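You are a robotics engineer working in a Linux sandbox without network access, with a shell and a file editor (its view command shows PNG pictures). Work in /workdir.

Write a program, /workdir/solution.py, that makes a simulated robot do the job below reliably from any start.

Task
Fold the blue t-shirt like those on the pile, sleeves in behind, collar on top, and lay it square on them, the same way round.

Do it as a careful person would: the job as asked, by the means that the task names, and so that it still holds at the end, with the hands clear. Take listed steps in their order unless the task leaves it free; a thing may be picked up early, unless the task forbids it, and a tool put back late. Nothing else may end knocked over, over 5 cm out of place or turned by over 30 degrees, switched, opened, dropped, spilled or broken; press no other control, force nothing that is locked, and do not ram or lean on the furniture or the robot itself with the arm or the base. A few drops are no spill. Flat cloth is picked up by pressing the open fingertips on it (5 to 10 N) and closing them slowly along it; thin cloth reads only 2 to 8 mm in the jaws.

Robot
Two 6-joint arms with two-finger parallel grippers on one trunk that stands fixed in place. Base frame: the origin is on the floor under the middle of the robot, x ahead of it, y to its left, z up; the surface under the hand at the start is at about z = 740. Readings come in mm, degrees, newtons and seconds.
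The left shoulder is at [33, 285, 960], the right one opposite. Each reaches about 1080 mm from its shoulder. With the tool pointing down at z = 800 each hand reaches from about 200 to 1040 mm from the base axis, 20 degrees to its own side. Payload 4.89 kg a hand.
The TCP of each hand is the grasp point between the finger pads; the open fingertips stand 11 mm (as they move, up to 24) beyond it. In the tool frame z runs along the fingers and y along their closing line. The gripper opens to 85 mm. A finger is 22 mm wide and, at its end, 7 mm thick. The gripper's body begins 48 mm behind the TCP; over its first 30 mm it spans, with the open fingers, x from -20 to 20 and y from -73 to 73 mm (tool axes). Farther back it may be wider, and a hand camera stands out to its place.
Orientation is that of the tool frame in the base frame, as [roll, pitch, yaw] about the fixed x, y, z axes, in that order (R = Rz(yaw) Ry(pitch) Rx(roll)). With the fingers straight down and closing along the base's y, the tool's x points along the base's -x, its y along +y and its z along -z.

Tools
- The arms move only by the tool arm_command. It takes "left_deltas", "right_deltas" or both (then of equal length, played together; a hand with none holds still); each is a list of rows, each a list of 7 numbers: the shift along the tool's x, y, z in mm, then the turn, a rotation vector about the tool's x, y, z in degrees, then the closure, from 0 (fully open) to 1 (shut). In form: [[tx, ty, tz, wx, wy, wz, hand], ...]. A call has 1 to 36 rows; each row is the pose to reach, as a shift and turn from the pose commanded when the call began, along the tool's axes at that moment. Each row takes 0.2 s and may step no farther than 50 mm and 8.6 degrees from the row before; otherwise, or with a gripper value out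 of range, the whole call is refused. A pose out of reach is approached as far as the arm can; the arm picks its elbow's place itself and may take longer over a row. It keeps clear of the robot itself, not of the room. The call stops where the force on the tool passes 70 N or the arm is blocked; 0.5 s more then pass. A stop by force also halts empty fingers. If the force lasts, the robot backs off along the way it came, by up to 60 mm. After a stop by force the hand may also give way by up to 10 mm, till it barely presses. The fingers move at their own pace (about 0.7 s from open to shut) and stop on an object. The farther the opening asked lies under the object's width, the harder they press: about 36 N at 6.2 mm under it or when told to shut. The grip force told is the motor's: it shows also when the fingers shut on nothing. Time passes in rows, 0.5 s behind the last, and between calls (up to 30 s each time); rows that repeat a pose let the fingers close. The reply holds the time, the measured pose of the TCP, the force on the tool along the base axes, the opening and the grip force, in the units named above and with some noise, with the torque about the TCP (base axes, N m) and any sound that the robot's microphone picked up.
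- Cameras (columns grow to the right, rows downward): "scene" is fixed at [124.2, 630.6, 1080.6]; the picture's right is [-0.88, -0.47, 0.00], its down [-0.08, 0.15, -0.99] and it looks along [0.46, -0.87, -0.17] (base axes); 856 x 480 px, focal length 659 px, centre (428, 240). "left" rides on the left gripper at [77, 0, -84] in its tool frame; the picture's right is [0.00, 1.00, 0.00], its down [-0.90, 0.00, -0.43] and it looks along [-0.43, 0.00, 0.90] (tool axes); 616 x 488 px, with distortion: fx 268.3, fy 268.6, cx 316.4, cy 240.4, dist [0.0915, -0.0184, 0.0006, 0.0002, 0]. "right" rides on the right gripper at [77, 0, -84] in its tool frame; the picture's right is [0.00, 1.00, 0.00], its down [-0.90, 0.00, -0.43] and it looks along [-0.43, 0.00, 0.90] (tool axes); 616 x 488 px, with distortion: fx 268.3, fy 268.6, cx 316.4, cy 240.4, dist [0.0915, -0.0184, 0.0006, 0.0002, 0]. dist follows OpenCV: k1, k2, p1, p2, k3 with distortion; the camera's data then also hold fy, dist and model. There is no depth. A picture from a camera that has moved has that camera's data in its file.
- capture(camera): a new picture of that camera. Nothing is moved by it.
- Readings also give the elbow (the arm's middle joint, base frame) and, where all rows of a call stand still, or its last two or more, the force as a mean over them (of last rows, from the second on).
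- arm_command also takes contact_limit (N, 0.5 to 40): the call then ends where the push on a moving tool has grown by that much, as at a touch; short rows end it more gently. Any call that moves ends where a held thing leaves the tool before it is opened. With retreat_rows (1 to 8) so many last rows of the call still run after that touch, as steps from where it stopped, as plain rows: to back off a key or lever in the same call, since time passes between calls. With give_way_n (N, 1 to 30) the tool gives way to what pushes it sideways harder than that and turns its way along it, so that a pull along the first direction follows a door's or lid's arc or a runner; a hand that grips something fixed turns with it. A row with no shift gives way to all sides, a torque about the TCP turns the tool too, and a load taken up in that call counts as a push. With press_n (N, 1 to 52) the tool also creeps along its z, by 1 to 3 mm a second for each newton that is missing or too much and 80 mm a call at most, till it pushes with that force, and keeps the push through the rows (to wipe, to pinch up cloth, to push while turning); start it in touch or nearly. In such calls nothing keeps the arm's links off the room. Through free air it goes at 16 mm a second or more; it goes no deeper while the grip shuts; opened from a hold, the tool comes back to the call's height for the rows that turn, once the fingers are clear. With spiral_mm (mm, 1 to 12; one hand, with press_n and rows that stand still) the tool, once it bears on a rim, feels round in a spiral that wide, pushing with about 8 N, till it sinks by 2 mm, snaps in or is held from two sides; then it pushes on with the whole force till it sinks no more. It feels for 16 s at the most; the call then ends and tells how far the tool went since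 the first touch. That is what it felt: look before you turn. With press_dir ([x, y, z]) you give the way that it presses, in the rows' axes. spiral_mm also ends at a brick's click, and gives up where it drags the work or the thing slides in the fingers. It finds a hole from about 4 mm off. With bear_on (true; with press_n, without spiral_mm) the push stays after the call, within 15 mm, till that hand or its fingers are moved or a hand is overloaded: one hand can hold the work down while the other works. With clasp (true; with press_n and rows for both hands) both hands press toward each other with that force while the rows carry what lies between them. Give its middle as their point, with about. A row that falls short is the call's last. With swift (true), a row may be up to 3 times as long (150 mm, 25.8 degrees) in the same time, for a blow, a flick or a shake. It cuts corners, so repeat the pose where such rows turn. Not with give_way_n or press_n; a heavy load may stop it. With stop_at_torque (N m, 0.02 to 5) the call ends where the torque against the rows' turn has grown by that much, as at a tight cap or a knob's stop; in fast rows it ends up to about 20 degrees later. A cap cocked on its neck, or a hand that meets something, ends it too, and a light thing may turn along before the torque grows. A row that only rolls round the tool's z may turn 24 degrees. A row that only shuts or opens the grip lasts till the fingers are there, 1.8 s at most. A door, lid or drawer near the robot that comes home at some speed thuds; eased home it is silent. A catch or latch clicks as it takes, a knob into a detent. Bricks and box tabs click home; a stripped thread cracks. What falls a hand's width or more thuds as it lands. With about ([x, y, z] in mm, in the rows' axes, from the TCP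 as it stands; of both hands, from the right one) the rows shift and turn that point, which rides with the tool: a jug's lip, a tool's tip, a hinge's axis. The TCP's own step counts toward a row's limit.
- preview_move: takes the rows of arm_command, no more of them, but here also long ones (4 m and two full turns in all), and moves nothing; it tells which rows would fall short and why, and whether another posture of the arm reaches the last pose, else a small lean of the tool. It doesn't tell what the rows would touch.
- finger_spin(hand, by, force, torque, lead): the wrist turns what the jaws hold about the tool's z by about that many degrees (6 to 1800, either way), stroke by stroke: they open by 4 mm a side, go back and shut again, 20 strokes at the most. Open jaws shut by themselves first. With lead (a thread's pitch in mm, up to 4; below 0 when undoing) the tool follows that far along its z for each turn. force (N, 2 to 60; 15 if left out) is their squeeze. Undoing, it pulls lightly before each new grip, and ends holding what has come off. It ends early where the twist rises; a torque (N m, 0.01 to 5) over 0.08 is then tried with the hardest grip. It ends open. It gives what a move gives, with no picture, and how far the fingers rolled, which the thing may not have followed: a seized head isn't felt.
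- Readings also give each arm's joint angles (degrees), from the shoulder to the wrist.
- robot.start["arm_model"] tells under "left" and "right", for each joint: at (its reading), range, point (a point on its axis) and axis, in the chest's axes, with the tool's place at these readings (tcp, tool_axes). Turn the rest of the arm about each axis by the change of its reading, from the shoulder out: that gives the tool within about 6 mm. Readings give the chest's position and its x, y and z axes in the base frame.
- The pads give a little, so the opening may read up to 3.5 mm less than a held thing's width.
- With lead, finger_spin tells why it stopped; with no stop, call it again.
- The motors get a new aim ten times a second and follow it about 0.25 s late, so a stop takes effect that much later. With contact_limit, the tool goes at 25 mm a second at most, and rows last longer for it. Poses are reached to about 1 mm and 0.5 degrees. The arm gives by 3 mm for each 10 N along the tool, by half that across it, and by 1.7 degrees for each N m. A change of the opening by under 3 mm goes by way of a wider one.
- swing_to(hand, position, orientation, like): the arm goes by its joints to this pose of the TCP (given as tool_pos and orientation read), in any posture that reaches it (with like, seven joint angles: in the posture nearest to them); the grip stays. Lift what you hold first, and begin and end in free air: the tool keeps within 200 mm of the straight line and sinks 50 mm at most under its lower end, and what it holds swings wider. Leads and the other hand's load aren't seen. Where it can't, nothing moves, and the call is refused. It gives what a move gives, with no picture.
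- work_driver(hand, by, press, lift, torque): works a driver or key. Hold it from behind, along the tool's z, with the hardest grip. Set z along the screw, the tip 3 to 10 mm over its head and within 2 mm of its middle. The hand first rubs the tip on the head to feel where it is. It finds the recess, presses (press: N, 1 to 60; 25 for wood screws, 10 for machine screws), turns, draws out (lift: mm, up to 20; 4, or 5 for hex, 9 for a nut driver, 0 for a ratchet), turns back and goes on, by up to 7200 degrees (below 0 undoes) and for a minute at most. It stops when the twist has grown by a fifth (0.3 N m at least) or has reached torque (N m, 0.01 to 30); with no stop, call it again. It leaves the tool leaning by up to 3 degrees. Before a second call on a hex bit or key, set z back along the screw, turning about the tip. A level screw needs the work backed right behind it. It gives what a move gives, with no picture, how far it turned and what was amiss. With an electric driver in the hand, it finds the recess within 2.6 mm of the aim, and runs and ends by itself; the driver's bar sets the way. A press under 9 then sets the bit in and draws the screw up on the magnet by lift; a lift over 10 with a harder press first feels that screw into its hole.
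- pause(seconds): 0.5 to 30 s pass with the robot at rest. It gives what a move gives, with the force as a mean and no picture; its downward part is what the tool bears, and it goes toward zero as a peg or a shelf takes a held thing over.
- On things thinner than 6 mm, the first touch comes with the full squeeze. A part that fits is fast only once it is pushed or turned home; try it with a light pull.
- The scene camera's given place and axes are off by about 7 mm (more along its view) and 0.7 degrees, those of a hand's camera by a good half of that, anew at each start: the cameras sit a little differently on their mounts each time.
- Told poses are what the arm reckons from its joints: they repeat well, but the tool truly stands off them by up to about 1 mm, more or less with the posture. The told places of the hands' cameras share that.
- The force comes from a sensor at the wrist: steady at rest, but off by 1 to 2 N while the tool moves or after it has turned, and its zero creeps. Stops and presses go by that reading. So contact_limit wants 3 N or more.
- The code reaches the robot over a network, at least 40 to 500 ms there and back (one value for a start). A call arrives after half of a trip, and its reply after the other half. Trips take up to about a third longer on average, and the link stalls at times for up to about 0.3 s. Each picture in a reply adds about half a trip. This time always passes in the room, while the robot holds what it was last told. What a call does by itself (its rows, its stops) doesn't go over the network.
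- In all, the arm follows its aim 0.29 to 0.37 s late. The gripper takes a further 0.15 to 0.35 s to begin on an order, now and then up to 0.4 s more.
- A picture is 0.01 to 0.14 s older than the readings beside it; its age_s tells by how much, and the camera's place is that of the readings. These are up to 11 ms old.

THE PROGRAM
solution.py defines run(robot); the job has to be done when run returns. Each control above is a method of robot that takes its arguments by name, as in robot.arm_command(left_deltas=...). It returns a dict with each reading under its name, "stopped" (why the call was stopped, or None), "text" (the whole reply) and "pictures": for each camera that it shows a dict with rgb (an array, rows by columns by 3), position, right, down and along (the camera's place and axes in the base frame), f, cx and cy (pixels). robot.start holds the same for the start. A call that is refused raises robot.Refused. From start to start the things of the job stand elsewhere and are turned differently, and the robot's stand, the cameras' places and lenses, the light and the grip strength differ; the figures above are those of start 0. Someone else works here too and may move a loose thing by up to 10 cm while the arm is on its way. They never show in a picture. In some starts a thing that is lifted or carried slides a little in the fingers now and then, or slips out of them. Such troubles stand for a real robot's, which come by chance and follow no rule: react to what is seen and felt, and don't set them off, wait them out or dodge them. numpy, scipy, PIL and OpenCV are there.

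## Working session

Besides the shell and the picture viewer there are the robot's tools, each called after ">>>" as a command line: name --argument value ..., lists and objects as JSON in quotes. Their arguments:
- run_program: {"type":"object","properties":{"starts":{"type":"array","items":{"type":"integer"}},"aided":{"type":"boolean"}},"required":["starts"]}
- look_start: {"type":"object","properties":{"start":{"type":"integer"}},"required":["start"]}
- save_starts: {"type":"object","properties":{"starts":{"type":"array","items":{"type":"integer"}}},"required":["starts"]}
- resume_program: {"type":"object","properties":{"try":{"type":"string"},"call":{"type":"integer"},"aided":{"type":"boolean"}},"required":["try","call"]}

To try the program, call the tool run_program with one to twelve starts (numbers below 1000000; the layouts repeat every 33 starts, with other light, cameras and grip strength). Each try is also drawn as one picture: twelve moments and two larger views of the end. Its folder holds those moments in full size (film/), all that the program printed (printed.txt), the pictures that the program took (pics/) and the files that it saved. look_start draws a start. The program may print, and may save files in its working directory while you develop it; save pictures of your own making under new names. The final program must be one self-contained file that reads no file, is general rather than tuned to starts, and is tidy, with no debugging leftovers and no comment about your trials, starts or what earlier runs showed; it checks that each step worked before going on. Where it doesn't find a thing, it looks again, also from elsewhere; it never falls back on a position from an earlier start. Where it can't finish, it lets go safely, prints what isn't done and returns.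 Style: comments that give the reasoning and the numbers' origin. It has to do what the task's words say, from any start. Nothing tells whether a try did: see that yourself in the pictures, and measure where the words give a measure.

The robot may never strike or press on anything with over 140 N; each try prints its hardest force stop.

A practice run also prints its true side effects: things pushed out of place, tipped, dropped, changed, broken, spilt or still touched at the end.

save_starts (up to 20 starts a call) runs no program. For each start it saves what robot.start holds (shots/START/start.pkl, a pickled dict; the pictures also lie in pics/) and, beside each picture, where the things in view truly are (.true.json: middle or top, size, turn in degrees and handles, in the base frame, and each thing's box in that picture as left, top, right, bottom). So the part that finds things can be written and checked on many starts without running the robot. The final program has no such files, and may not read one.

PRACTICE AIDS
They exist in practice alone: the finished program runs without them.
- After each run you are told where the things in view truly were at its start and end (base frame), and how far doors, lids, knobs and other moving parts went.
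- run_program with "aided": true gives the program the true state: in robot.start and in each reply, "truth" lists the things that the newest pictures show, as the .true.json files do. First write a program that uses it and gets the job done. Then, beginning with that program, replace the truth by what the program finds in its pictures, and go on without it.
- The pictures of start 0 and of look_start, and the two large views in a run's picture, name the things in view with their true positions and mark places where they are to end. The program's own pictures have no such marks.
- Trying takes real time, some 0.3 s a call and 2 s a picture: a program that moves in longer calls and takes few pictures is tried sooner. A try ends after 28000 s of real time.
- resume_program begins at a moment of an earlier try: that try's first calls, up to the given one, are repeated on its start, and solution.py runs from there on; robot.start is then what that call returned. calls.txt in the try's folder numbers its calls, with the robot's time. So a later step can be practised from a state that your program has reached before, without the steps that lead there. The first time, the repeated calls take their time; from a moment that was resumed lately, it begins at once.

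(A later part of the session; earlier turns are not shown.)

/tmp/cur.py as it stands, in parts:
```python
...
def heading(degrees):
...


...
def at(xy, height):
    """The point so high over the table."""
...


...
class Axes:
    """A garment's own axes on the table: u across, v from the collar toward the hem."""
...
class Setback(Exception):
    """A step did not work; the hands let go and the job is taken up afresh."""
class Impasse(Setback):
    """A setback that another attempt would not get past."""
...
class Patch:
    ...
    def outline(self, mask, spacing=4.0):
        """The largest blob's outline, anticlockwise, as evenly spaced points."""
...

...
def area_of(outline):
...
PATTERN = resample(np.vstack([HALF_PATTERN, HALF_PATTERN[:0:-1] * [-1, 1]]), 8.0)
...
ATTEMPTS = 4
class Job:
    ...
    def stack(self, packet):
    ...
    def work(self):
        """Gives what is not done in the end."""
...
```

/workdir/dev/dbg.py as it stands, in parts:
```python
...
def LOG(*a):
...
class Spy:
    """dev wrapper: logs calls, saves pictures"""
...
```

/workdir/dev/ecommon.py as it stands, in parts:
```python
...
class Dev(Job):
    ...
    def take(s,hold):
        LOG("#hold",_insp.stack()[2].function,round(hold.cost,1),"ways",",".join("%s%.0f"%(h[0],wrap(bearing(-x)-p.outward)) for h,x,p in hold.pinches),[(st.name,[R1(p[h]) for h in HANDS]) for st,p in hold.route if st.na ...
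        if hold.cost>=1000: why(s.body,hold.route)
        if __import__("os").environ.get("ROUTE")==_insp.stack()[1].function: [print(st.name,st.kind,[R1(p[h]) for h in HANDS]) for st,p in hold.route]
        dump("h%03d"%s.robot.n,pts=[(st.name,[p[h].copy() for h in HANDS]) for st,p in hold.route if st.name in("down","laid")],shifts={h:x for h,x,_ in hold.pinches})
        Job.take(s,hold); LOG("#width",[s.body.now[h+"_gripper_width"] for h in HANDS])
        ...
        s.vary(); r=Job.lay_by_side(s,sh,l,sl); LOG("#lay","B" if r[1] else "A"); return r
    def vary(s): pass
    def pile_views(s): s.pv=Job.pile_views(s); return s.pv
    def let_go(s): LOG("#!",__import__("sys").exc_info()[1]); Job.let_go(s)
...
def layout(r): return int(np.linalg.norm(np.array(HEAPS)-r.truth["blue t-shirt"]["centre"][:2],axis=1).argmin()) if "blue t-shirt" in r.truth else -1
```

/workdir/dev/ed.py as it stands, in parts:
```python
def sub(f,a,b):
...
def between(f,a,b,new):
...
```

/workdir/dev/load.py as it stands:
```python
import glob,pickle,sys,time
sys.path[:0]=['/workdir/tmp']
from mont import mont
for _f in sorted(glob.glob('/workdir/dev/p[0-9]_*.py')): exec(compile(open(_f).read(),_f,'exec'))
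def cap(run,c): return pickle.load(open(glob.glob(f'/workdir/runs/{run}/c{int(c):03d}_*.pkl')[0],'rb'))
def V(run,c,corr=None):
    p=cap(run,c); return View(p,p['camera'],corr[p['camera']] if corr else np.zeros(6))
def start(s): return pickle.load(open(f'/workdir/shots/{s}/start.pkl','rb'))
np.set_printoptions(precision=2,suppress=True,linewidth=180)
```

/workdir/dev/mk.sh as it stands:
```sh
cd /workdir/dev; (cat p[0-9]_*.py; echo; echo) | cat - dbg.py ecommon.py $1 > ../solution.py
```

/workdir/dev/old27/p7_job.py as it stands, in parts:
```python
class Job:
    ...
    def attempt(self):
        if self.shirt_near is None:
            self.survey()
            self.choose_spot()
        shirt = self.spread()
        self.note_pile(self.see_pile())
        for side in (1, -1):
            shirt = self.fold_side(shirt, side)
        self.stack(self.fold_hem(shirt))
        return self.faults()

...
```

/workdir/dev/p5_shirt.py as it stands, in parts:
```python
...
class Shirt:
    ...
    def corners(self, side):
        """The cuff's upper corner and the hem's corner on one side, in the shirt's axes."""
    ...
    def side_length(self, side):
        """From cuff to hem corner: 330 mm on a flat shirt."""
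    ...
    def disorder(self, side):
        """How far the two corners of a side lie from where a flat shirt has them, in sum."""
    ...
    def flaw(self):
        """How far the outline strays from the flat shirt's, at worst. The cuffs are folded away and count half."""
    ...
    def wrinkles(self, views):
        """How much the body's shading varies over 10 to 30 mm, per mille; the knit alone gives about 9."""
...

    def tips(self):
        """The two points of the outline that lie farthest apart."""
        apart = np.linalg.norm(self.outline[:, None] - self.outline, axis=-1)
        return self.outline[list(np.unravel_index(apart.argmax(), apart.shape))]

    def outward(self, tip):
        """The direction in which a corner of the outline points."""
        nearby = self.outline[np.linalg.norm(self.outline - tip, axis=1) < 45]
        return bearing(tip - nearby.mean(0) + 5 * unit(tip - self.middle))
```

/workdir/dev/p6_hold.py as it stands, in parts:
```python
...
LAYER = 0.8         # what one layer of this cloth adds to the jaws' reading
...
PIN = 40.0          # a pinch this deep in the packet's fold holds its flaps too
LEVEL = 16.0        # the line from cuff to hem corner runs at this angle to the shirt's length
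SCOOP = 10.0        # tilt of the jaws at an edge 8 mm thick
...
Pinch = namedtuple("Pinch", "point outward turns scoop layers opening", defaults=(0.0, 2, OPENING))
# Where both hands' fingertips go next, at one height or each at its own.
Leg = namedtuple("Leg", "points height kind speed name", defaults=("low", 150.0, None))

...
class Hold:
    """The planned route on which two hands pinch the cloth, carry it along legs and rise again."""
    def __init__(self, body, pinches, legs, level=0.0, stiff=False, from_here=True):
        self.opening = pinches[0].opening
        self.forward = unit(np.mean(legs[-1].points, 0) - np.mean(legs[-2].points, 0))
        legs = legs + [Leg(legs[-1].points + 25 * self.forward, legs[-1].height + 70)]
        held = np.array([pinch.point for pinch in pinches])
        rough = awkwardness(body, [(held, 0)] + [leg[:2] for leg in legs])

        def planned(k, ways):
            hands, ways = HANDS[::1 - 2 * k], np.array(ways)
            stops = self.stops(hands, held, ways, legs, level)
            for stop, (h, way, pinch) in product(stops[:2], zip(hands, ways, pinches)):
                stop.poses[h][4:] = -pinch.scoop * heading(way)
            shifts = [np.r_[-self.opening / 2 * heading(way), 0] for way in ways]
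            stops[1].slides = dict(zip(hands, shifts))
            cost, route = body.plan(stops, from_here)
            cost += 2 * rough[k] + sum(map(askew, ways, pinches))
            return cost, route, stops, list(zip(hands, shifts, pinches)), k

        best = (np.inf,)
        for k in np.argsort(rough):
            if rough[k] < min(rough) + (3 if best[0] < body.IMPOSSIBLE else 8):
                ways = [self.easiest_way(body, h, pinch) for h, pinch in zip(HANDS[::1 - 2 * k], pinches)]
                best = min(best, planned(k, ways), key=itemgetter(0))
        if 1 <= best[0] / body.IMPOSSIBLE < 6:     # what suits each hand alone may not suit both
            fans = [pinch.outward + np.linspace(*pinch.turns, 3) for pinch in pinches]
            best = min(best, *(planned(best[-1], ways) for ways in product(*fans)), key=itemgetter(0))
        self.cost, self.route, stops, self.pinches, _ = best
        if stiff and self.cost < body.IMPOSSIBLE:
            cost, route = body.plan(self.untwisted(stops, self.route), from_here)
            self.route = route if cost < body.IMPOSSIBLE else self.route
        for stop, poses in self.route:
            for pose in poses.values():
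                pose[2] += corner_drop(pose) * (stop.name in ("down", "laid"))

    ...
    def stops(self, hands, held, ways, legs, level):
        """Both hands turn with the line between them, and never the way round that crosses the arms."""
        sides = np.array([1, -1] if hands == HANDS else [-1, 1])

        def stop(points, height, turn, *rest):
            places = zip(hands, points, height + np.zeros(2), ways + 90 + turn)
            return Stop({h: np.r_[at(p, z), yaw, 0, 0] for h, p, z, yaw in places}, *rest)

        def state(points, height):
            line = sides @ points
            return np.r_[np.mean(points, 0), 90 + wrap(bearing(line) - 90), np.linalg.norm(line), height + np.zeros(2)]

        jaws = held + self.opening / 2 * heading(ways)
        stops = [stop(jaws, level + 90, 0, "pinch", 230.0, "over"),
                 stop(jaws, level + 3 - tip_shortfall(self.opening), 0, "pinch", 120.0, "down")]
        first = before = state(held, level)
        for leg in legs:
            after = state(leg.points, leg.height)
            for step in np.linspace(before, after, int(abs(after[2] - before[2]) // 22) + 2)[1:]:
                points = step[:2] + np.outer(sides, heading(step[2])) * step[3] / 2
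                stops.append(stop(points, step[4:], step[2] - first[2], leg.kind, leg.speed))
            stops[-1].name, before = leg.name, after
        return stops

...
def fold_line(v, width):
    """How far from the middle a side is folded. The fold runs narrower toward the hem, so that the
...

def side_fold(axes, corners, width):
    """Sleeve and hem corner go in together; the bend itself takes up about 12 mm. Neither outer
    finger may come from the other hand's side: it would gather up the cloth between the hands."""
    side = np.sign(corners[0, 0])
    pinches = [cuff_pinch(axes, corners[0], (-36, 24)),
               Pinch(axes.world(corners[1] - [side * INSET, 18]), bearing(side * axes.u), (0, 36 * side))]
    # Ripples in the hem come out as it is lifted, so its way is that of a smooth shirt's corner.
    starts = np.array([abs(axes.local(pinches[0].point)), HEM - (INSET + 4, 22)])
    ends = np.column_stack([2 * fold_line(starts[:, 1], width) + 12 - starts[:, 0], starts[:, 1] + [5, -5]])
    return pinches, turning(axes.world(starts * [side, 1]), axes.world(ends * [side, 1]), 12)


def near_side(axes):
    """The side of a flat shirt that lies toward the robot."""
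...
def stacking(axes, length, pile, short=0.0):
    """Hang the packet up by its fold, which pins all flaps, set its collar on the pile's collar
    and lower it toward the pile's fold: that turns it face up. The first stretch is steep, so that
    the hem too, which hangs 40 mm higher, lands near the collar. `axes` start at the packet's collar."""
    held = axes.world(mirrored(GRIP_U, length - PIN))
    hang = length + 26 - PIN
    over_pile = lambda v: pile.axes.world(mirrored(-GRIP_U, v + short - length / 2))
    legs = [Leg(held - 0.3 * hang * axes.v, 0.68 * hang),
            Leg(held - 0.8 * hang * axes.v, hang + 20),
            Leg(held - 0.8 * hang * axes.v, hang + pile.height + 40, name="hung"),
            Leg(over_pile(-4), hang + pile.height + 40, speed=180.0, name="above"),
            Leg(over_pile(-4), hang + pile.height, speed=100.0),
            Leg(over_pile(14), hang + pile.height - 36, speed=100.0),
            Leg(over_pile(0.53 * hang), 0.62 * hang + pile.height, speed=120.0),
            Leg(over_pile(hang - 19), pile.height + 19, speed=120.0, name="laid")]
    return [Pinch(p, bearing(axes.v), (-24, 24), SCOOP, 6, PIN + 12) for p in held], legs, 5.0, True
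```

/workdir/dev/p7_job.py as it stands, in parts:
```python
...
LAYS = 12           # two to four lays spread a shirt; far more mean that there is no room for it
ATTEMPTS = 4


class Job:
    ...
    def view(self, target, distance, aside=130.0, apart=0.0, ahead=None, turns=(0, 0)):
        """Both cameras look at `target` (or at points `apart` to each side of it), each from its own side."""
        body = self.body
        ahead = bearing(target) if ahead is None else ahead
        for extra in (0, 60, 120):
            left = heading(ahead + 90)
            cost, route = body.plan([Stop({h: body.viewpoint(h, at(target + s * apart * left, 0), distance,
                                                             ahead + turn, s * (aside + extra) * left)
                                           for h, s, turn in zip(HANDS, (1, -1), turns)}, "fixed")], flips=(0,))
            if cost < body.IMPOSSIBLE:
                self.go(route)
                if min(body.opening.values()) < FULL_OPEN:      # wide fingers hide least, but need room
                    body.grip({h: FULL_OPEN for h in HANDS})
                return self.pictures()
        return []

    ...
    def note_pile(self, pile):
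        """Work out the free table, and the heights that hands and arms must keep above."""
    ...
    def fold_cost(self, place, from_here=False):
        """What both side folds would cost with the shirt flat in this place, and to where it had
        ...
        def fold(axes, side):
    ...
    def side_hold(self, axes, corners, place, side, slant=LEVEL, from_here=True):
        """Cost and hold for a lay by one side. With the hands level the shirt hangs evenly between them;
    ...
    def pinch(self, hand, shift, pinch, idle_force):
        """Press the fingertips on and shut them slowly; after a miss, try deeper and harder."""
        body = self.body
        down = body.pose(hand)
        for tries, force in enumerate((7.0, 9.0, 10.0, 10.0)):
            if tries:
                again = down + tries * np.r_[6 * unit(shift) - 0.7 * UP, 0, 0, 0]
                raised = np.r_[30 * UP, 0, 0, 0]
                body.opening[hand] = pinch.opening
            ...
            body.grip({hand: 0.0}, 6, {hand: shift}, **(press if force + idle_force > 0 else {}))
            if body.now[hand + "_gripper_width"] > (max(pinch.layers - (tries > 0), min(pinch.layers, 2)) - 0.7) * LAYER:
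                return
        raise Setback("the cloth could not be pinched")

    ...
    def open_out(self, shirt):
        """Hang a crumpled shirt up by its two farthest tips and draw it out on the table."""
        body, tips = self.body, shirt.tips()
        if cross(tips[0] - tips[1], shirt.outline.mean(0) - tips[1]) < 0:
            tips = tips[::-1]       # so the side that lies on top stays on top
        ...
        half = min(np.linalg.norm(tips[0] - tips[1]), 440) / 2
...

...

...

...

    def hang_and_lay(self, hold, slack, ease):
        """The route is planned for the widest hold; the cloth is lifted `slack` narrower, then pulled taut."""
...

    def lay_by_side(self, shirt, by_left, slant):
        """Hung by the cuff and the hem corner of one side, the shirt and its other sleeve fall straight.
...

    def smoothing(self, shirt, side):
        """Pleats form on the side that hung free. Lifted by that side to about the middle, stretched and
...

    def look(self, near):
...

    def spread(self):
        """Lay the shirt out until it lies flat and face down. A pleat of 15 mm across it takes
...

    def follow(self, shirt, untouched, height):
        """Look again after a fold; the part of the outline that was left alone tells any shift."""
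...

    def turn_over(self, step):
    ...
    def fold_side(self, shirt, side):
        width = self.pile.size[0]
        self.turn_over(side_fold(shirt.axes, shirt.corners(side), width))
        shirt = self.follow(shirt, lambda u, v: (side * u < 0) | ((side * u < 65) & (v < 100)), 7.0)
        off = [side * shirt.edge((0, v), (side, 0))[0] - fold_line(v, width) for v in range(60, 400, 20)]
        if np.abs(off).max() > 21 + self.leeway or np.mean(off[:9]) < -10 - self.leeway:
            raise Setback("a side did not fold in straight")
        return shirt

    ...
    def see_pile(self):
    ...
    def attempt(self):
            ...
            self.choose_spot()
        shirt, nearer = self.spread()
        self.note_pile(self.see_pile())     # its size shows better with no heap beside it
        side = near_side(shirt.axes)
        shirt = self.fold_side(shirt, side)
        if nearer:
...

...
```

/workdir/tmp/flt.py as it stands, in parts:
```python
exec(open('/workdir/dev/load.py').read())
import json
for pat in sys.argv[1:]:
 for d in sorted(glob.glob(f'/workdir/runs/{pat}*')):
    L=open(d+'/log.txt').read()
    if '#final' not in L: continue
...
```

View /workdir/tmp/a.png

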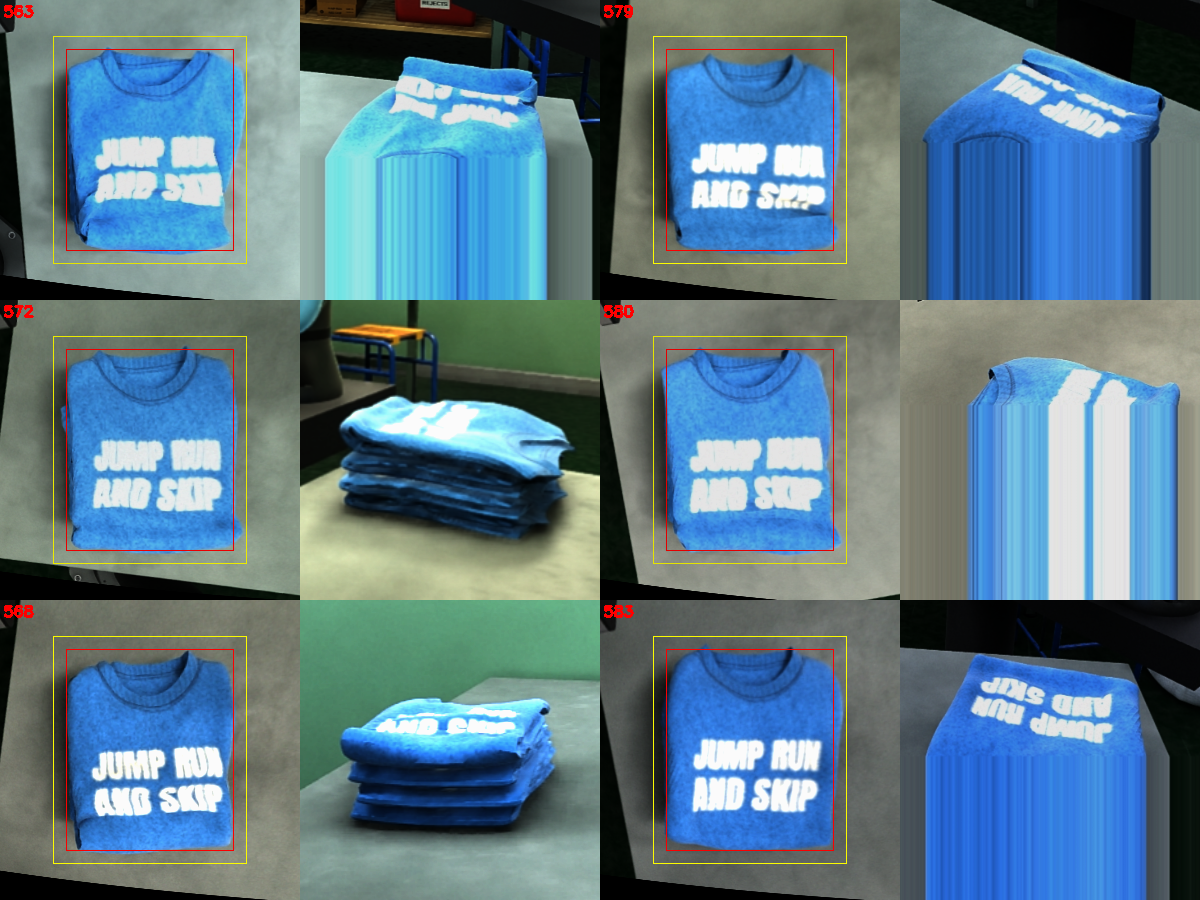

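```bash
cd /workdir/tmp; cat > lean.py <<'E'
exec(open('/workdir/dev/load.py').read())
import re
for pat in sys.argv[1:]:
  for d in sorted(glob.glob(f'/workdir/runs/{pat}*')):
    L=open(d+'/log.txt').read().split('\n'); c=float([l for l in L if l.startswith('#pile')][0].split('] ')[1].split()[0]); A=Axes((0,0),c)
    k=[i for i,l in enumerate(L) if l.startswith('#hung')]
    if not k: continue
    l=[l for l in L[:k[-1]] if l.startswith('#hold')][-1]; E=np.array(eval(l[l.index('[('):])[1][1],float)
    f=[l for l in L if l.startswith('#final')]
    print(d[-3:],'L%d'%(int(d[-3:])%33),'roll',np.round(E[:,4:]@A.v),'pitch',np.round(E[:,4:]@A.u),f[-1][7:90] if f else '')
E
python3 lean.py 037 038
```

```text
528 L0 roll [ 0. 11.] pitch [ 0. 37.] [4, 2] ang -1.2 [184, 227] h 91 full 0.92 print 1908 [-2, 29] {'top_z': 838.0}
529 L1 roll [-0.  0.] pitch [-12.  12.] [-1, 5] ang -3.4 [186, 227] h 91 full 0.92 print 1905 [0, 29] {'top_z': 837.0}
531 L3 roll [ 0. 11.] pitch [-12.  24.] [-2, 11] ang -0.9 [184, 212] h 94 full 0.90 print 1737 [-3, 38] {'top_z': 838.0}
535 L7 roll [ 0. -0.] pitch [-11.  11.] [2, 7] ang 0.8 [186, 235] h 94 full 0.92 print 1789 [3, 26] {'top_z': 842.0}
537 L9 roll [ 0. -0.] pitch [-12.  24.] [5, 5] ang -2.0 [191, 231] h 91 full 0.91 print 1926 [3, 28] {'top_z': 840.0}
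541 L13 roll [ 1. -1.] pitch [-12.  12.] [-1, 5] ang 1.3 [187, 233] h 94 full 0.90 print 1914 [-6, 21] {'top_z': 843.0}
559 L31 roll [ 0. -0.] pitch [-24.  36.] [4, 2] ang 1.9 [174, 212] h 94 full 0.91 print 1055 [32, 25] {'top_z': 841.0}
563 L2 roll [8. 0.] pitch [-35.  12.] [-3, -1] ang -2.8 [196, 230] h 88 full 0.87 print 1313 [10, 12] {'top_z': 845.0}
568 L7 roll [ 0. -0.] pitch [-11.  11.] [-2, 3] ang 1.6 [193, 225] h 82 full 0.92 print 1505 [-1, 34] {'top_z': 838.0}
572 L11 roll [12. -1.] pitch [-12.  12.] [0, 1] ang 0.8 [194, 226] h 88 full 0.92 print 1949 [-4, 26] {'top_z': 841.0}
573 L12 roll [ 0. -0.] pitch [ 0. 24.] [3, 6] ang 3.2 [193, 227] h 88 full 0.91 print 1955 [4, 32] {'top_z': 841.0}
577 L16 roll [-0.  0.] pitch [-12.  24.] [-3, 8] ang -0.4 [187, 231] h 94 full 0.92 print 1928 [6, 24] {'top_z': 840.0}
579 L18 roll [ 0. -0.] pitch [ 0. 24.] [0, 6] ang -0.1 [193, 216] h 94 full 0.92 print 1760 [-2, 25] {'top_z': 838.0}
580 L19 roll [ 0. -0.] pitch [-12.  24.] [3, 2] ang 1.6 [185, 226] h 91 full 0.91 print 1911 [2, 27] {'top_z': 844.0}
582 L21 roll [0. 0.] pitch [-24.   0.] [-8, 0] ang -0.8 [207, 219] h 88 full 0.90 print 1824 [-4, 27] {'top_z': 836.0}
583 L22 roll [ 0. -0.] pitch [ 0. 47.] [2, 3] ang -3.2 [201, 219] h 91 full 0.93 print 1955 [0, 27] {'top_z': 841.0}
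```

```bash
cd /workdir/dev; mkdir -p old38; cp p[0-9]_*.py ecommon.py old38/; cat > /tmp/e.py <<'E'
from ed import *
f='p6_hold.py'
sub(f,'''# Where both hands' fingertips go next, at one height or each at its own.
Leg = namedtuple("Leg", "points height kind speed name", defaults=("low", 150.0, None))''',
'''# Where both hands' fingertips go next, at one height or each at its own.
Leg = namedtuple("Leg", "points height kind speed name lean", defaults=("low", 150.0, None, (0, 0)))''')
sub(f,'''legs[-1].height + 70)]''','''legs[-1].height + 70, lean=legs[-1].lean)]''')
sub(f,'''return cost, route, stops, list(zip(hands, shifts, pinches)), k''','''return cost, route, stops, list(zip(hands, shifts, pinches)), ways, k''')
sub(f,'''self.cost, self.route, stops, self.pinches, _ = best''','''self.cost, self.route, stops, self.pinches, ways, _ = best
        self.turns = ways - [pinch.outward for pinch in pinches]''')
sub(f,'''def stop(points, height, turn, *rest):''','''def stop(points, height, turn, *rest, lean=(0, 0)):''')
sub(f,'''np.r_[at(p, z), yaw, 0, 0] for h''','''np.r_[at(p, z), yaw, lean] for h''')
sub(f,'''step[2] - first[2], leg.kind, leg.speed))''','''step[2] - first[2], leg.kind, leg.speed, lean=leg.lean))''')
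sub(f,'''def side_fold(axes, corners, width):
    """Sleeve and hem corner go in together; the bend itself takes up about 12 mm. Neither outer
    finger may come from the other hand's side: it would gather up the cloth between the hands."""''',
'''def side_fold(axes, corners, width, cuff_turn=0.0):
    """Sleeve and hem corner go in together; the bend itself takes up about 12 mm, and a cuff pinched
    from the collar's side 1 mm more for each degree. Neither outer finger may come from the other
    hand's side: it would gather up the cloth between the hands."""''')
sub(f,'''    ends = np.column_stack([2 * fold_line(starts[:, 1], width) + 12 - starts[:, 0], starts[:, 1] + [5, -5]])''',
'''    taken_up = [12 + max(-side * cuff_turn, 0), 12]
    ends = np.column_stack([2 * fold_line(starts[:, 1], width) + taken_up - starts[:, 0], starts[:, 1] + [5, -5]])''')
sub(f,'''the hem too, which hangs 40 mm higher, lands near the collar. `axes` start at the packet's collar."""''',
'''the hem too, which hangs 40 mm higher, lands near the collar. At last the hands lean toward the
    fold, so that what they hold falls flat. `axes` start at the packet's collar."""''')
sub(f,'''0.62 * hang + pile.height, speed=120.0),
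            Leg(over_pile(hang - 19), pile.height + 19, speed=120.0, name="laid")]''',
'''0.62 * hang + pile.height, speed=120.0, lean=-ROLL / 2 * pile.axes.v),
            Leg(over_pile(hang - END), pile.height + 19, speed=120.0, name="laid", lean=-ROLL * pile.axes.v)]''')
sub(f,'''LEVEL = 16.0 ''','''ROLL, END = 36.0, 14.0
LEVEL = 16.0 ''')
f='p5_shirt.py'
between(f,'''    def tips(self):''','''    def outward(self, tip):''','''    def tips(self, shoulders):
        """The two points of the outline within reach that lie farthest apart. Of a folded shirt they are the
        ends of its nearer long side: a hold across the diagonal would pin the flaps of both sides."""
        beyond = np.maximum(cKDTree(shoulders).query(self.outline)[0] - 1020, 0)
        middle, sides, angle = cv2.minAreaRect(self.outline.astype("f4"))
        if area_of(self.outline) > 0.8 * np.prod(sides):
            across = heading(angle + 90 * (sides[0] > sides[1]))
            beyond += np.maximum((self.outline - middle) @ across * np.sign(across @ middle) + min(sides) / 3, 0)
        apart = np.linalg.norm(self.outline[:, None] - self.outline, axis=-1) - 10 * (beyond[:, None] + beyond)
        return self.outline[list(np.unravel_index(apart.argmax(), apart.shape))]

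''')
f='p7_job.py'
sub(f,'''            if body.now[hand + "_gripper_width"] > (max(pinch.layers - (tries > 0), min(pinch.layers, 2)) - 0.7) * LAYER:
''','''            layers = max(pinch.layers - (tries > 0), min(pinch.layers, 2))
            if (layers - 0.7) * LAYER < body.now[hand + "_gripper_width"] < 20:       # wider jaws are stuck
''')
sub(f,'''        body, tips = self.body, shirt.tips()
''','''        body = self.body
        tips = shirt.tips([arm.base[:2] for arm in body.arms.values()])
''')
between(f,'''    def lay_by_side(self''','''    def smoothing(self''','''    def whole_lay(self, shirt, by_left, slant):
        """Hung by the cuff and the hem corner of one side, the shirt and its other sleeve fall straight.
        As far as reach allows it is laid face down (turning it over and back rolls its front askew on
        its back), and taken by the wearer's left or right as wished. Gives the hold, if there is one,
        whether that is by the left, and whether the shirt will end face up."""
        best = (np.inf, None, False, False)
        if shirt.spread > 0.55 and min(shirt.disorder(1), shirt.disorder(-1)) < 155:
            for side, toward in product((1, -1), repeat=2):
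                cost, hold = self.side_hold(shirt.axes, shirt.corners(side), self.spot, toward, slant)
                left, face_up = (side > 0) != shirt.face_up, (side != toward) != shirt.face_up
                if hold.cost < self.body.IMPOSSIBLE:
                    best = min(best, (cost + 450 * (left != by_left) + 600 * face_up, hold, left, face_up), key=itemgetter(0))
        return best[1:]

''')
between(f,'''    def spread(self):''','''    def follow(self''','''    def ready(self, shirt, ease):
        """Whether the shirt lies flat, face down and within reach. A pleat of 15 mm takes 3.5 % off its area."""
        return (not shirt.face_up and shirt.spread > 0.985 - 0.005 * ease and shirt.flaw() < 20 + 3 * ease
                and shirt.wrinkles(self.views) < SMOOTH + ease and self.fold_cost(shirt.axes, True)[0] < self.body.IMPOSSIBLE)

    def spread(self):
        """Lay the shirt out until it is ready to fold. The demands ease a little with each lay, and much
        where another lay could only turn it over; the slant is varied."""
        shirt, by_left, smoothed = self.look(self.shirt_near), False, 2
        for lays in range(LAYS + 1):
            ease = max(lays - 3, 0)
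            if self.ready(shirt, ease):
                return shirt
            if lays == LAYS:
                raise Impasse("the shirt will not lie flat within reach")
            held = (1 if by_left else -1) * (-1) ** smoothed        # face down, the wearer's left is +u
            pleated = shirt.wrinkles(self.views) > SMOOTH + ease
            if (smoothed < 1 + pleated and not shirt.face_up and shirt.spread > 0.84 and shirt.side_length(held) > 300
                    and (hold := self.smoothing(shirt, -held)).cost < self.body.IMPOSSIBLE):
                near, smoothed = self.hang_and_lay(hold, 0, 20), smoothed + 1
            else:
                hold, by_left, face_up = self.whole_lay(shirt, not by_left, LEVEL - 4 * (ease // 2 % 3))
                if (face_up or not hold) and self.ready(shirt, ease + 7):
                    return shirt
                near, smoothed = (self.hang_and_lay(hold, 45, 20), 0) if hold else (self.open_out(shirt), 2)
            shirt = self.look(near)

''')
sub(f,'''ATTEMPTS = 4
''','''ATTEMPTS = 4
SMOOTH = 13.0       # wrinkles: a smooth shirt gives 9 to 12, one pleat 14 or more
''')
sub(f,'''        shirt, nearer = self.spread()
        self.note_pile(self.see_pile())     # its size shows better with no heap beside it
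        side = near_side(shirt.axes)
''','''        shirt = self.spread()
        side, nearer = near_side(shirt.axes), self.fold_cost(shirt.axes, True)[1]
        self.note_pile(self.see_pile())     # its size shows better with no heap beside it
''')
sub(f,'''        width = self.pile.size[0]
        self.turn_over(side_fold(shirt.axes, shirt.corners(side), width))
''','''        width, corners = self.pile.size[0], shirt.corners(side)
        cuff_turn = Hold(self.body, *side_fold(shirt.axes, corners, width)).turns[0]
        self.turn_over(side_fold(shirt.axes, corners, width, cuff_turn))
''')
sub(f,'''        if np.abs(off).max() > 21 + self.leeway or np.mean(off[:9]) < -10 - self.leeway:
''','''        # Only the upper half gives the packet's width; the lower one may well be narrower.
        if max(max(off) - 21, -min(off) - 30, -np.mean(off[:9]) - 10) > self.leeway:
''')
f='ecommon.py'
between(f,'''    def lay_by_side(s''','''    def vary(s)''','''    def whole_lay(s,sh,l,sl):
        r=Job.whole_lay(s,sh,l,sl); LOG("#lay","none" if not r[0] else "B" if r[1] else "A",r[2]); return r
''')
E
PYTHONPATH=. python3 /tmp/e.py; cat ed.py; grep -n 'def tips' -A14 p5_shirt.py; cat ../tmp/dryall.sh; cat ../tmp/dry2.py; cat ../tmp/tr.py
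```

```text
def sub(f,a,b):
    s=open('/workdir/dev/'+f).read(); assert s.count(a)==1,(f,s.count(a),a); open('/workdir/dev/'+f,'w').write(s.replace(a,b))
def between(f,a,b,new):
    s=open('/workdir/dev/'+f).read(); i=s.index(a); j=s.index(b,i) if b else len(s); open('/workdir/dev/'+f,'w').write(s[:i]+new+s[j:])
92:    def tips(self, shoulders):
93-        """The two points of the outline within reach that lie farthest apart. Of a folded shirt they are the
94-        ends of its nearer long side: a hold across the diagonal would pin the flaps of both sides."""
95-        beyond = np.maximum(cKDTree(shoulders).query(self.outline)[0] - 1020, 0)
96-        middle, sides, angle = cv2.minAreaRect(self.outline.astype("f4"))
97-        if area_of(self.outline) > 0.8 * np.prod(sides):
98-            across = heading(angle + 90 * (sides[0] > sides[1]))
99-            beyond += np.maximum((self.outline - middle) @ across * np.sign(across @ middle) + min(sides) / 3, 0)
100-        apart = np.linalg.norm(self.outline[:, None] - self.outline, axis=-1) - 10 * (beyond[:, None] + beyond)
101-        return self.outline[list(np.unravel_index(apart.argmax(), apart.shape))]
102-
103-    def outward(self, tip):
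104-        """The direction in which a corner of the outline points."""
105-        nearby = self.outline[np.linalg.norm(self.outline - tip, axis=1) < 45]
106-        return bearing(tip - nearby.mean(0) + 5 * unit(tip - self.middle))
cd /workdir/tmp; export OMP_NUM_THREADS=1 OPENBLAS_NUM_THREADS=1; echo ${@:-$(ls maps | sed 's/.pkl//' | sort -n)} | xargs -n1 -P2 sh -c 'python3 dry2.py $0 2>&1 | awk "/!!/{if(n++<3)print;next}{print}" | tail -4'
"""dry2.py layouts...: plan the whole job with made-up outlines"""
import sys,os; sys.path[:0]=['/workdir','/workdir/dev']
import solution as S,fake,numpy as np,pickle,time,traceback
from solution import *
def clip(o,lo,hi): return resample(np.clip(o,lo,hi),4)
d='/workdir/runs/022_start0/'; import glob
_s=pickle.load(open(sorted(glob.glob(d+'s[0-9]*.pk'))[1],'rb')); _p=np.array(pickle.load(open(sorted(glob.glob(d+'h*.pk'))[0],'rb'))['pts'][1][1])[:,:2]; _a=bearing(_p[0]-_p[1])+90; O1=Axes(_p.mean(0),_s['collar']+wrap(_a-_s['collar'],180)).local(_s['outline'])
os.makedirs(f'/tmp/dry{os.getpid()}'); os.chdir(f'/tmp/dry{os.getpid()}')
for n in map(int,sys.argv[1:]):
    if os.path.exists('log.txt'): os.remove('log.txt')
    rng=np.random.default_rng([n,int(os.environ.get('SEED',0))]); M=pickle.load(open(f'/workdir/tmp/maps/{n}.pkl','rb')); W={'o':M['heap'],'stage':0}
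    def survey(s):
        s.map=Patch(M['c'],800,4.); s.top=M['top']; p=Folded.__new__(Folded); vars(p).update(M['pile']); p.axes=Axes(*p.axes); s.note_pile(p); s.shirt_near=W['o'].mean(0)
    def put_down(s,hold,*a,**k):
        PD(s,hold,*a,**k); mid=np.mean([s.body.tip(h)[:2] for h in HANDS],0); names=[f.name for f in traceback.extract_stack()]
        if 'lay_by_side' in names:
            sh=Shirt(W['o'],False); W['up']=W.get('up',False)!=(np.sign(sh.axes.local(W['down'])[0])!=np.sign(s.spot.local(mid)[0]))
        if 'open_out' in names:
            W['o']=Axes(mid-25*hold.forward,bearing(hold.forward)).world(O1)
        elif 'lay_by_hem' in names or 'lay_by_side' in names: e=rng.normal(size=3)*[8,9,4]*('SEED' in os.environ); W['a']=Axes(Axes(s.spot.world(e[:2]+[0,216]),s.spot.collar+e[2]).world((0,-216)),s.spot.collar+e[2]); W['l']=resample(PATTERN,4); W['o']=W['a'].world(W['l'])
        elif 'hang_and_lay' in names: sd=np.sign(W['a'].local(mid)[0]); W['a']=Axes(W['a'].world((sd*20,6)),W['a'].collar); W['o']=W['a'].world(W['l'])
        elif 'turn_over' in names:
            f=W['a'].local(W['a'].origin+hold.forward)
            e=fold_line(W['l'][:,1],184); z=0*e; W['l']=clip(W['l'],np.c_[-e if f[0]>.7 else z-999,z-9],np.c_[e if f[0]<-.7 else z+999,z+(222 if f[1]<-.7 else 999)]); W['o']=W['a'].world(W['l'])
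    if 'PD' not in globals(): PD=Job.put_down; TK=Job.take
    def take(s,hold): TK(s,hold); W['down']=np.mean([s.body.tip(h)[:2] for h in HANDS],0)
    Job.take=take
    Job.survey=survey; Job.put_down=put_down; Job.pictures=lambda s:[0]
    def see(s,near,d=560,h=4):
        if not s.view(near,d): print('  !! no view')
        return W['o'],W.get('up',False)
    Job.see_shirt=see; Job.see_pile=lambda s:s.pile; Job.check_unmoved=lambda *a:None
    Shirt.wrinkles=lambda s,v:9.; Dev.faults=lambda s:[]
    if 'DN' not in globals(): DN=Job.slide
    def dn(s,sh,place,pts): W['o']=place.world(sh.axes.local(W['o'])); W['a']=Axes(place.world(sh.axes.local(W['a'].origin)),W['a'].collar+place.collar-sh.axes.collar); LOG('#hold draw @%d'%place.collar); return DN(s,sh,place,pts)
    Job.slide=dn
    t=time.time()
    try: S.run(fake.Fake(n,vars(S)))
    except Exception as e: print('  EXC',traceback.format_exc()[-400:] if not isinstance(e,Setback) else e)
    L=open('log.txt').read().split('\n')
    print(n,'%.0fs'%(time.time()-t),*[l[6:] for l in L if l.startswith('#spot')],*[l.split()[2] for l in L if l.startswith('#hold')],[w for l in L for w in l.split() if w.startswith('t=')][-1])
    [print('   ',l[:230]) for l in [l for l in L if l.startswith('#why')][:2]]
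os.system(f'rm -rf /tmp/dry{os.getpid()}')
import sys,glob,re
for pat in sys.argv[1:]:
  for f in sorted(glob.glob(f'/workdir/runs/{pat}*/log.txt')):
    out=[];cur=None
    for l in open(f):
        w=l.split()
        if l.startswith('#spot'): out.append('@%d'%float(w[3]))
        if l.startswith('#hold'): cur={'open_out':'O','spread':'s','lay_by_side':'L'}.get(w[1]); cost=float(w[2])
        if l.startswith('#lay'): cur=w[1]
        if l.startswith('#taut'): t=w[2]+'!'*(w[3]=='False')
        if l.startswith('#wr'): wr=float(w[1])
        if l.startswith('#shirt') and cur:
            if cur!='O' or len(out)>1: out.append('%s%s(%s)%s/%s/%.0f'%(cur,'u'*(w[11]=='True'),t,w[6].lstrip('0'),w[10],wr))
            cur=None
        if l.startswith('#!'): out.append('|')
    n=int(f.split('start')[1].split('/')[0]); print(n,'L%d'%(n%33),*out)
```

```bash
cd /workdir/dev; cat > /tmp/e.py <<'E'
from ed import *
sub('../tmp/dry2.py',"names=[f.name for f in traceback.extract_stack()]\n","names=[f.name for f in traceback.extract_stack()]; names+=['lay_by_side']*('hang_and_lay' in names and s.slack==45)\n")
sub('ecommon.py','''    def vary(s): pass
''','''    def hang_and_lay(s,h,slack,e): s.slack=slack; return Job.hang_and_lay(s,h,slack,e)
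''')
sub('ecommon.py','''LOG("#hold",_insp.stack()[2].function,''','''LOG("#hold",{0:"spread",40:"open_out",45:"lay_by_side"}[s.slack] if _insp.stack()[1].function=="hang_and_lay" else _insp.stack()[2].function,''')
sub('../tmp/tr.py',"'lay_by_side':'L'}","'lay_by_side':globals().get('lay','L')}")
sub('../tmp/tr.py',"cur=w[1]","lay=w[1]; cur=cur and lay")
E
PYTHONPATH=. python3 /tmp/e.py
cat > e32.py <<'E'
class Forced(Dev):
    once=True
    def bring_round(s,strip):
        if s.once: s.once=False; raise Setback("forced")
        return Dev.bring_round(s,strip)
def run(robot):
    global LAYS,ATTEMPTS,ROLL,END
    r=Spy(robot); LAYS,ATTEMPTS=8,2; n=layout(r)
    ROLL,END=(48.,12.) if n in(2,23,27,10) else (36.,14.)
    LOG("#V",n,int(ROLL))
    (Forced if n in(20,26,28) else Dev)(r).work()
E
sh mk.sh e32.py; cd ../tmp; cat > t.py <<'E'
exec(open('/workdir/dev/load.py').read())
R={}
for d in sorted(glob.glob('/workdir/runs/03[4-8]*')):
    for i,f in enumerate(sorted(glob.glob(d+'/s[0-9]*.pk'))):
        o=pickle.load(open(f,'rb'))['outline']; _,s,a=cv2.minAreaRect(o.astype('f4')); sp=area_of(o)/area_of(PATTERN)
        k='heap' if i==0 else 'packet' if sp<.33 else 'strip' if sp<.58 else 'half' if sp<.8 else 'flat'
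        R.setdefault(k,[]).append(area_of(o)/np.prod(s))
for k,v in R.items(): print(k,len(v),np.round(np.percentile(v,[0,5,50,95,100]),2))
E
python3 t.py; SEED=1 sh dryall.sh 0 20 2 22 31 15
```

```text
heap 59 [0.7  0.7  0.71 0.71 0.75]
flat 208 [0.66 0.67 0.69 0.73 0.75]
half 95 [0.55 0.7  0.74 0.78 0.94]
strip 84 [0.55 0.8  0.91 0.94 0.95]
packet 54 [0.68 0.75 0.91 0.93 0.94]
0 14s [687, -271] 280.0 cpu 1.4 1.6 4.1 1.2 1.3 @220 0.9 4.9 13.3 t=159.4
Setback: forced.
20 30s [558, 129] 90.0 cpu 1.3 1.0 4.1 1.4 1.2 7.9 3.5 1.3 1.2 @160 1.2 3.3 9.1 t=263.2
22 120s [612, 104] 230.0 cpu 8.9 33.0 8.2 29.2 4.9 @160 10.8 20.9 68.5 t=175.2
2 162s [732, -109] 120.0 cpu 46.5 15.8 29.0 20.9 7.6 @125 1.8 18.0 @50 20.1 9.7 56.0 t=227.2
15 39s [767, -160] 250.0 cpu 16.0 17.6 43.0 1.3 @251 0.4 3.2 40.4 59.6 t=181.0
31 76s [894, -324] 280.0 cpu 35.9 12.4 66.3 1.5 @281 0.6 18.0 @270 0.6 18.7 59.3 t=177.4
```

```bash
cd /workdir/tmp; for n in 0 22; do ROUTE=stack SEED=1 OMP_NUM_THREADS=1 python3 dry2.py $n | tail -8 | cut -c1-150 & done; wait; for s in 583 563 579; do grep '#hold attempt' ../runs/038_start$s/log.txt | tail -1 | cut -c1-30; done
```

```text
above low [[614, 364, 1042, -92, 0, -12], [609, 244, 1042, -92, 2, 48]]
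None low [[614, 364, 1002, -92, 0, -12], [609, 244, 1002, -92, 2, 48]]
None low [[596, 364, 966, -92, 0, -12], [591, 245, 966, -92, 2, 48]]
None low [[500, 368, 923, -92, 12, -12], [496, 248, 923, -92, 14, 48]]
None free [[458, 369, 869, -92, 12, -12], [454, 249, 869, -92, 14, 48]]
laid low [[417, 371, 817, -92, 12, -12], [412, 251, 822, -92, 2, 48]]
None low [[392, 372, 884, -92, 12, -12], [387, 252, 884, -92, 13, 36]]
0 14s [687, -271] 280.0 cpu 1.3 1.6 4.1 1.2 1.3 @220 0.9 4.9 13.3 t=159.4
above low [[534, 641, 1045, -55, 0, 0], [604, 543, 1045, -55, 28, 64]]
None low [[534, 641, 1005, -55, 0, 0], [604, 543, 1005, -55, 28, 64]]
None low [[520, 631, 969, -55, 0, 0], [589, 533, 969, -55, 11, 67]]
None low [[442, 575, 926, -55, 10, 7], [511, 477, 926, -55, -8, 53]]
None free [[408, 551, 872, -55, 10, 7], [477, 453, 872, -55, -8, 53]]
laid low [[374, 527, 819, -55, 10, 7], [443, 429, 825, -55, -18, 46]]
None low [[353, 512, 887, -55, 10, 7], [423, 415, 887, -55, -15, 63]]
22 103s [612, 104] 230.0 cpu 7.5 33.0 8.2 29.2 4.9 @160 10.8 20.9 68.5 t=175.2
#hold attempt 62.5 ways r0,l0 
#hold attempt 12.9 ways r0,l-1
#hold attempt 6.8 ways r0,l0 [
```

```bash
cd /workdir/dev; cat > /tmp/e.py <<'E'
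from ed import *
f='p6_hold.py'
sub(f,'''"points height kind speed name lean", defaults=("low", 150.0, None, (0, 0)))''','''"points height kind speed name", defaults=("low", 150.0, None))''')
sub(f,'''legs[-1].height + 70, lean=legs[-1].lean)]''','''legs[-1].height + 70)]''')
sub(f,'''def stop(points, height, turn, *rest, lean=(0, 0)):''','''def stop(points, height, turn, *rest):''')
sub(f,'''np.r_[at(p, z), yaw, lean] for h''','''np.r_[at(p, z), yaw, 0, 0] for h''')
sub(f,'''leg.kind, leg.speed, lean=leg.lean))''','''leg.kind, leg.speed))''')
sub(f,'''At last the hands lean toward the
    fold, so that what they hold falls flat. `axes` start''','''The opened fingers leave low over
    the fold, which unrolls what they had gathered. `axes` start''')
sub(f,'''speed=120.0, lean=-ROLL / 2 * pile.axes.v),
            Leg(over_pile(hang - END), pile.height + 19, speed=120.0, name="laid", lean=-ROLL * pile.axes.v)]''',
'''speed=120.0),
            Leg(over_pile(hang - 19), pile.height + 19, speed=120.0, name="laid"),
            Leg(over_pile(hang + AWAY[0]), pile.height + AWAY[1], speed=80.0)]''')
sub(f,'''ROLL, END = 36.0, 14.0''','''AWAY = (14, 42)''')
sub('e32.py','ROLL,END=(48.,12.) if n in(2,23,27,10) else (36.,14.)','AWAY=(14,36) if n in(2,23,27,10,20,22) else (14,46)')
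sub('e32.py','ATTEMPTS,ROLL,END','ATTEMPTS,AWAY')
sub('e32.py','int(ROLL)','AWAY[1]')
E
PYTHONPATH=. python3 /tmp/e.py; sh mk.sh e32.py; cd ../tmp; SEED=1 sh dryall.sh 0 20 23 26 27 28 32 18 19 22
```

```text
0 12s [687, -271] 280.0 cpu 1.4 1.6 4.1 1.2 1.3 @220 0.9 4.9 8.7 t=159.0
Setback: forced.
20 28s [558, 129] 90.0 cpu 1.4 1.0 4.1 1.4 1.2 7.9 3.5 1.3 1.2 @160 1.2 3.3 6.7 t=260.8
23 29s [701, -401] 270.0 cpu 1.4 4.9 5.9 1.2 4.1 @230 0.9 5.9 7.9 t=163.8
27 12s [723, -414] 290.0 cpu 1.3 3.4 5.4 1.0 1.0 @220 1.0 3.8 8.5 t=160.2
Setback: forced.
26 34s [515, 79] 100.0 cpu 1.1 6.1 4.3 1.3 1.1 2.7 36.1 1.4 1.2 @150 1.0 5.2 5.6 t=256.4
Setback: forced.
28 27s [734, -418] 290.0 cpu 1.1 4.4 7.2 1.0 1.4 13.5 2.2 1.1 1.0 @220 1.0 6.8 6.0 t=261.0
32 29s [677, -351] 260.0 cpu 1.2 2.6 7.1 1.2 2.7 @230 0.8 5.6 9.8 t=166.6
18 22s [658, -307] 260.0 cpu 1.3 2.4 2.4 1.3 1.9 @210 0.9 3.7 7.6 t=162.6
19 15s [550, 86] 90.0 cpu 1.3 0.9 4.2 1.6 1.1 @160 1.1 3.4 5.4 t=157.4
22 98s [612, 104] 230.0 cpu 6.4 33.0 8.2 29.2 4.9 @160 10.8 20.9 64.9 t=173.6
```

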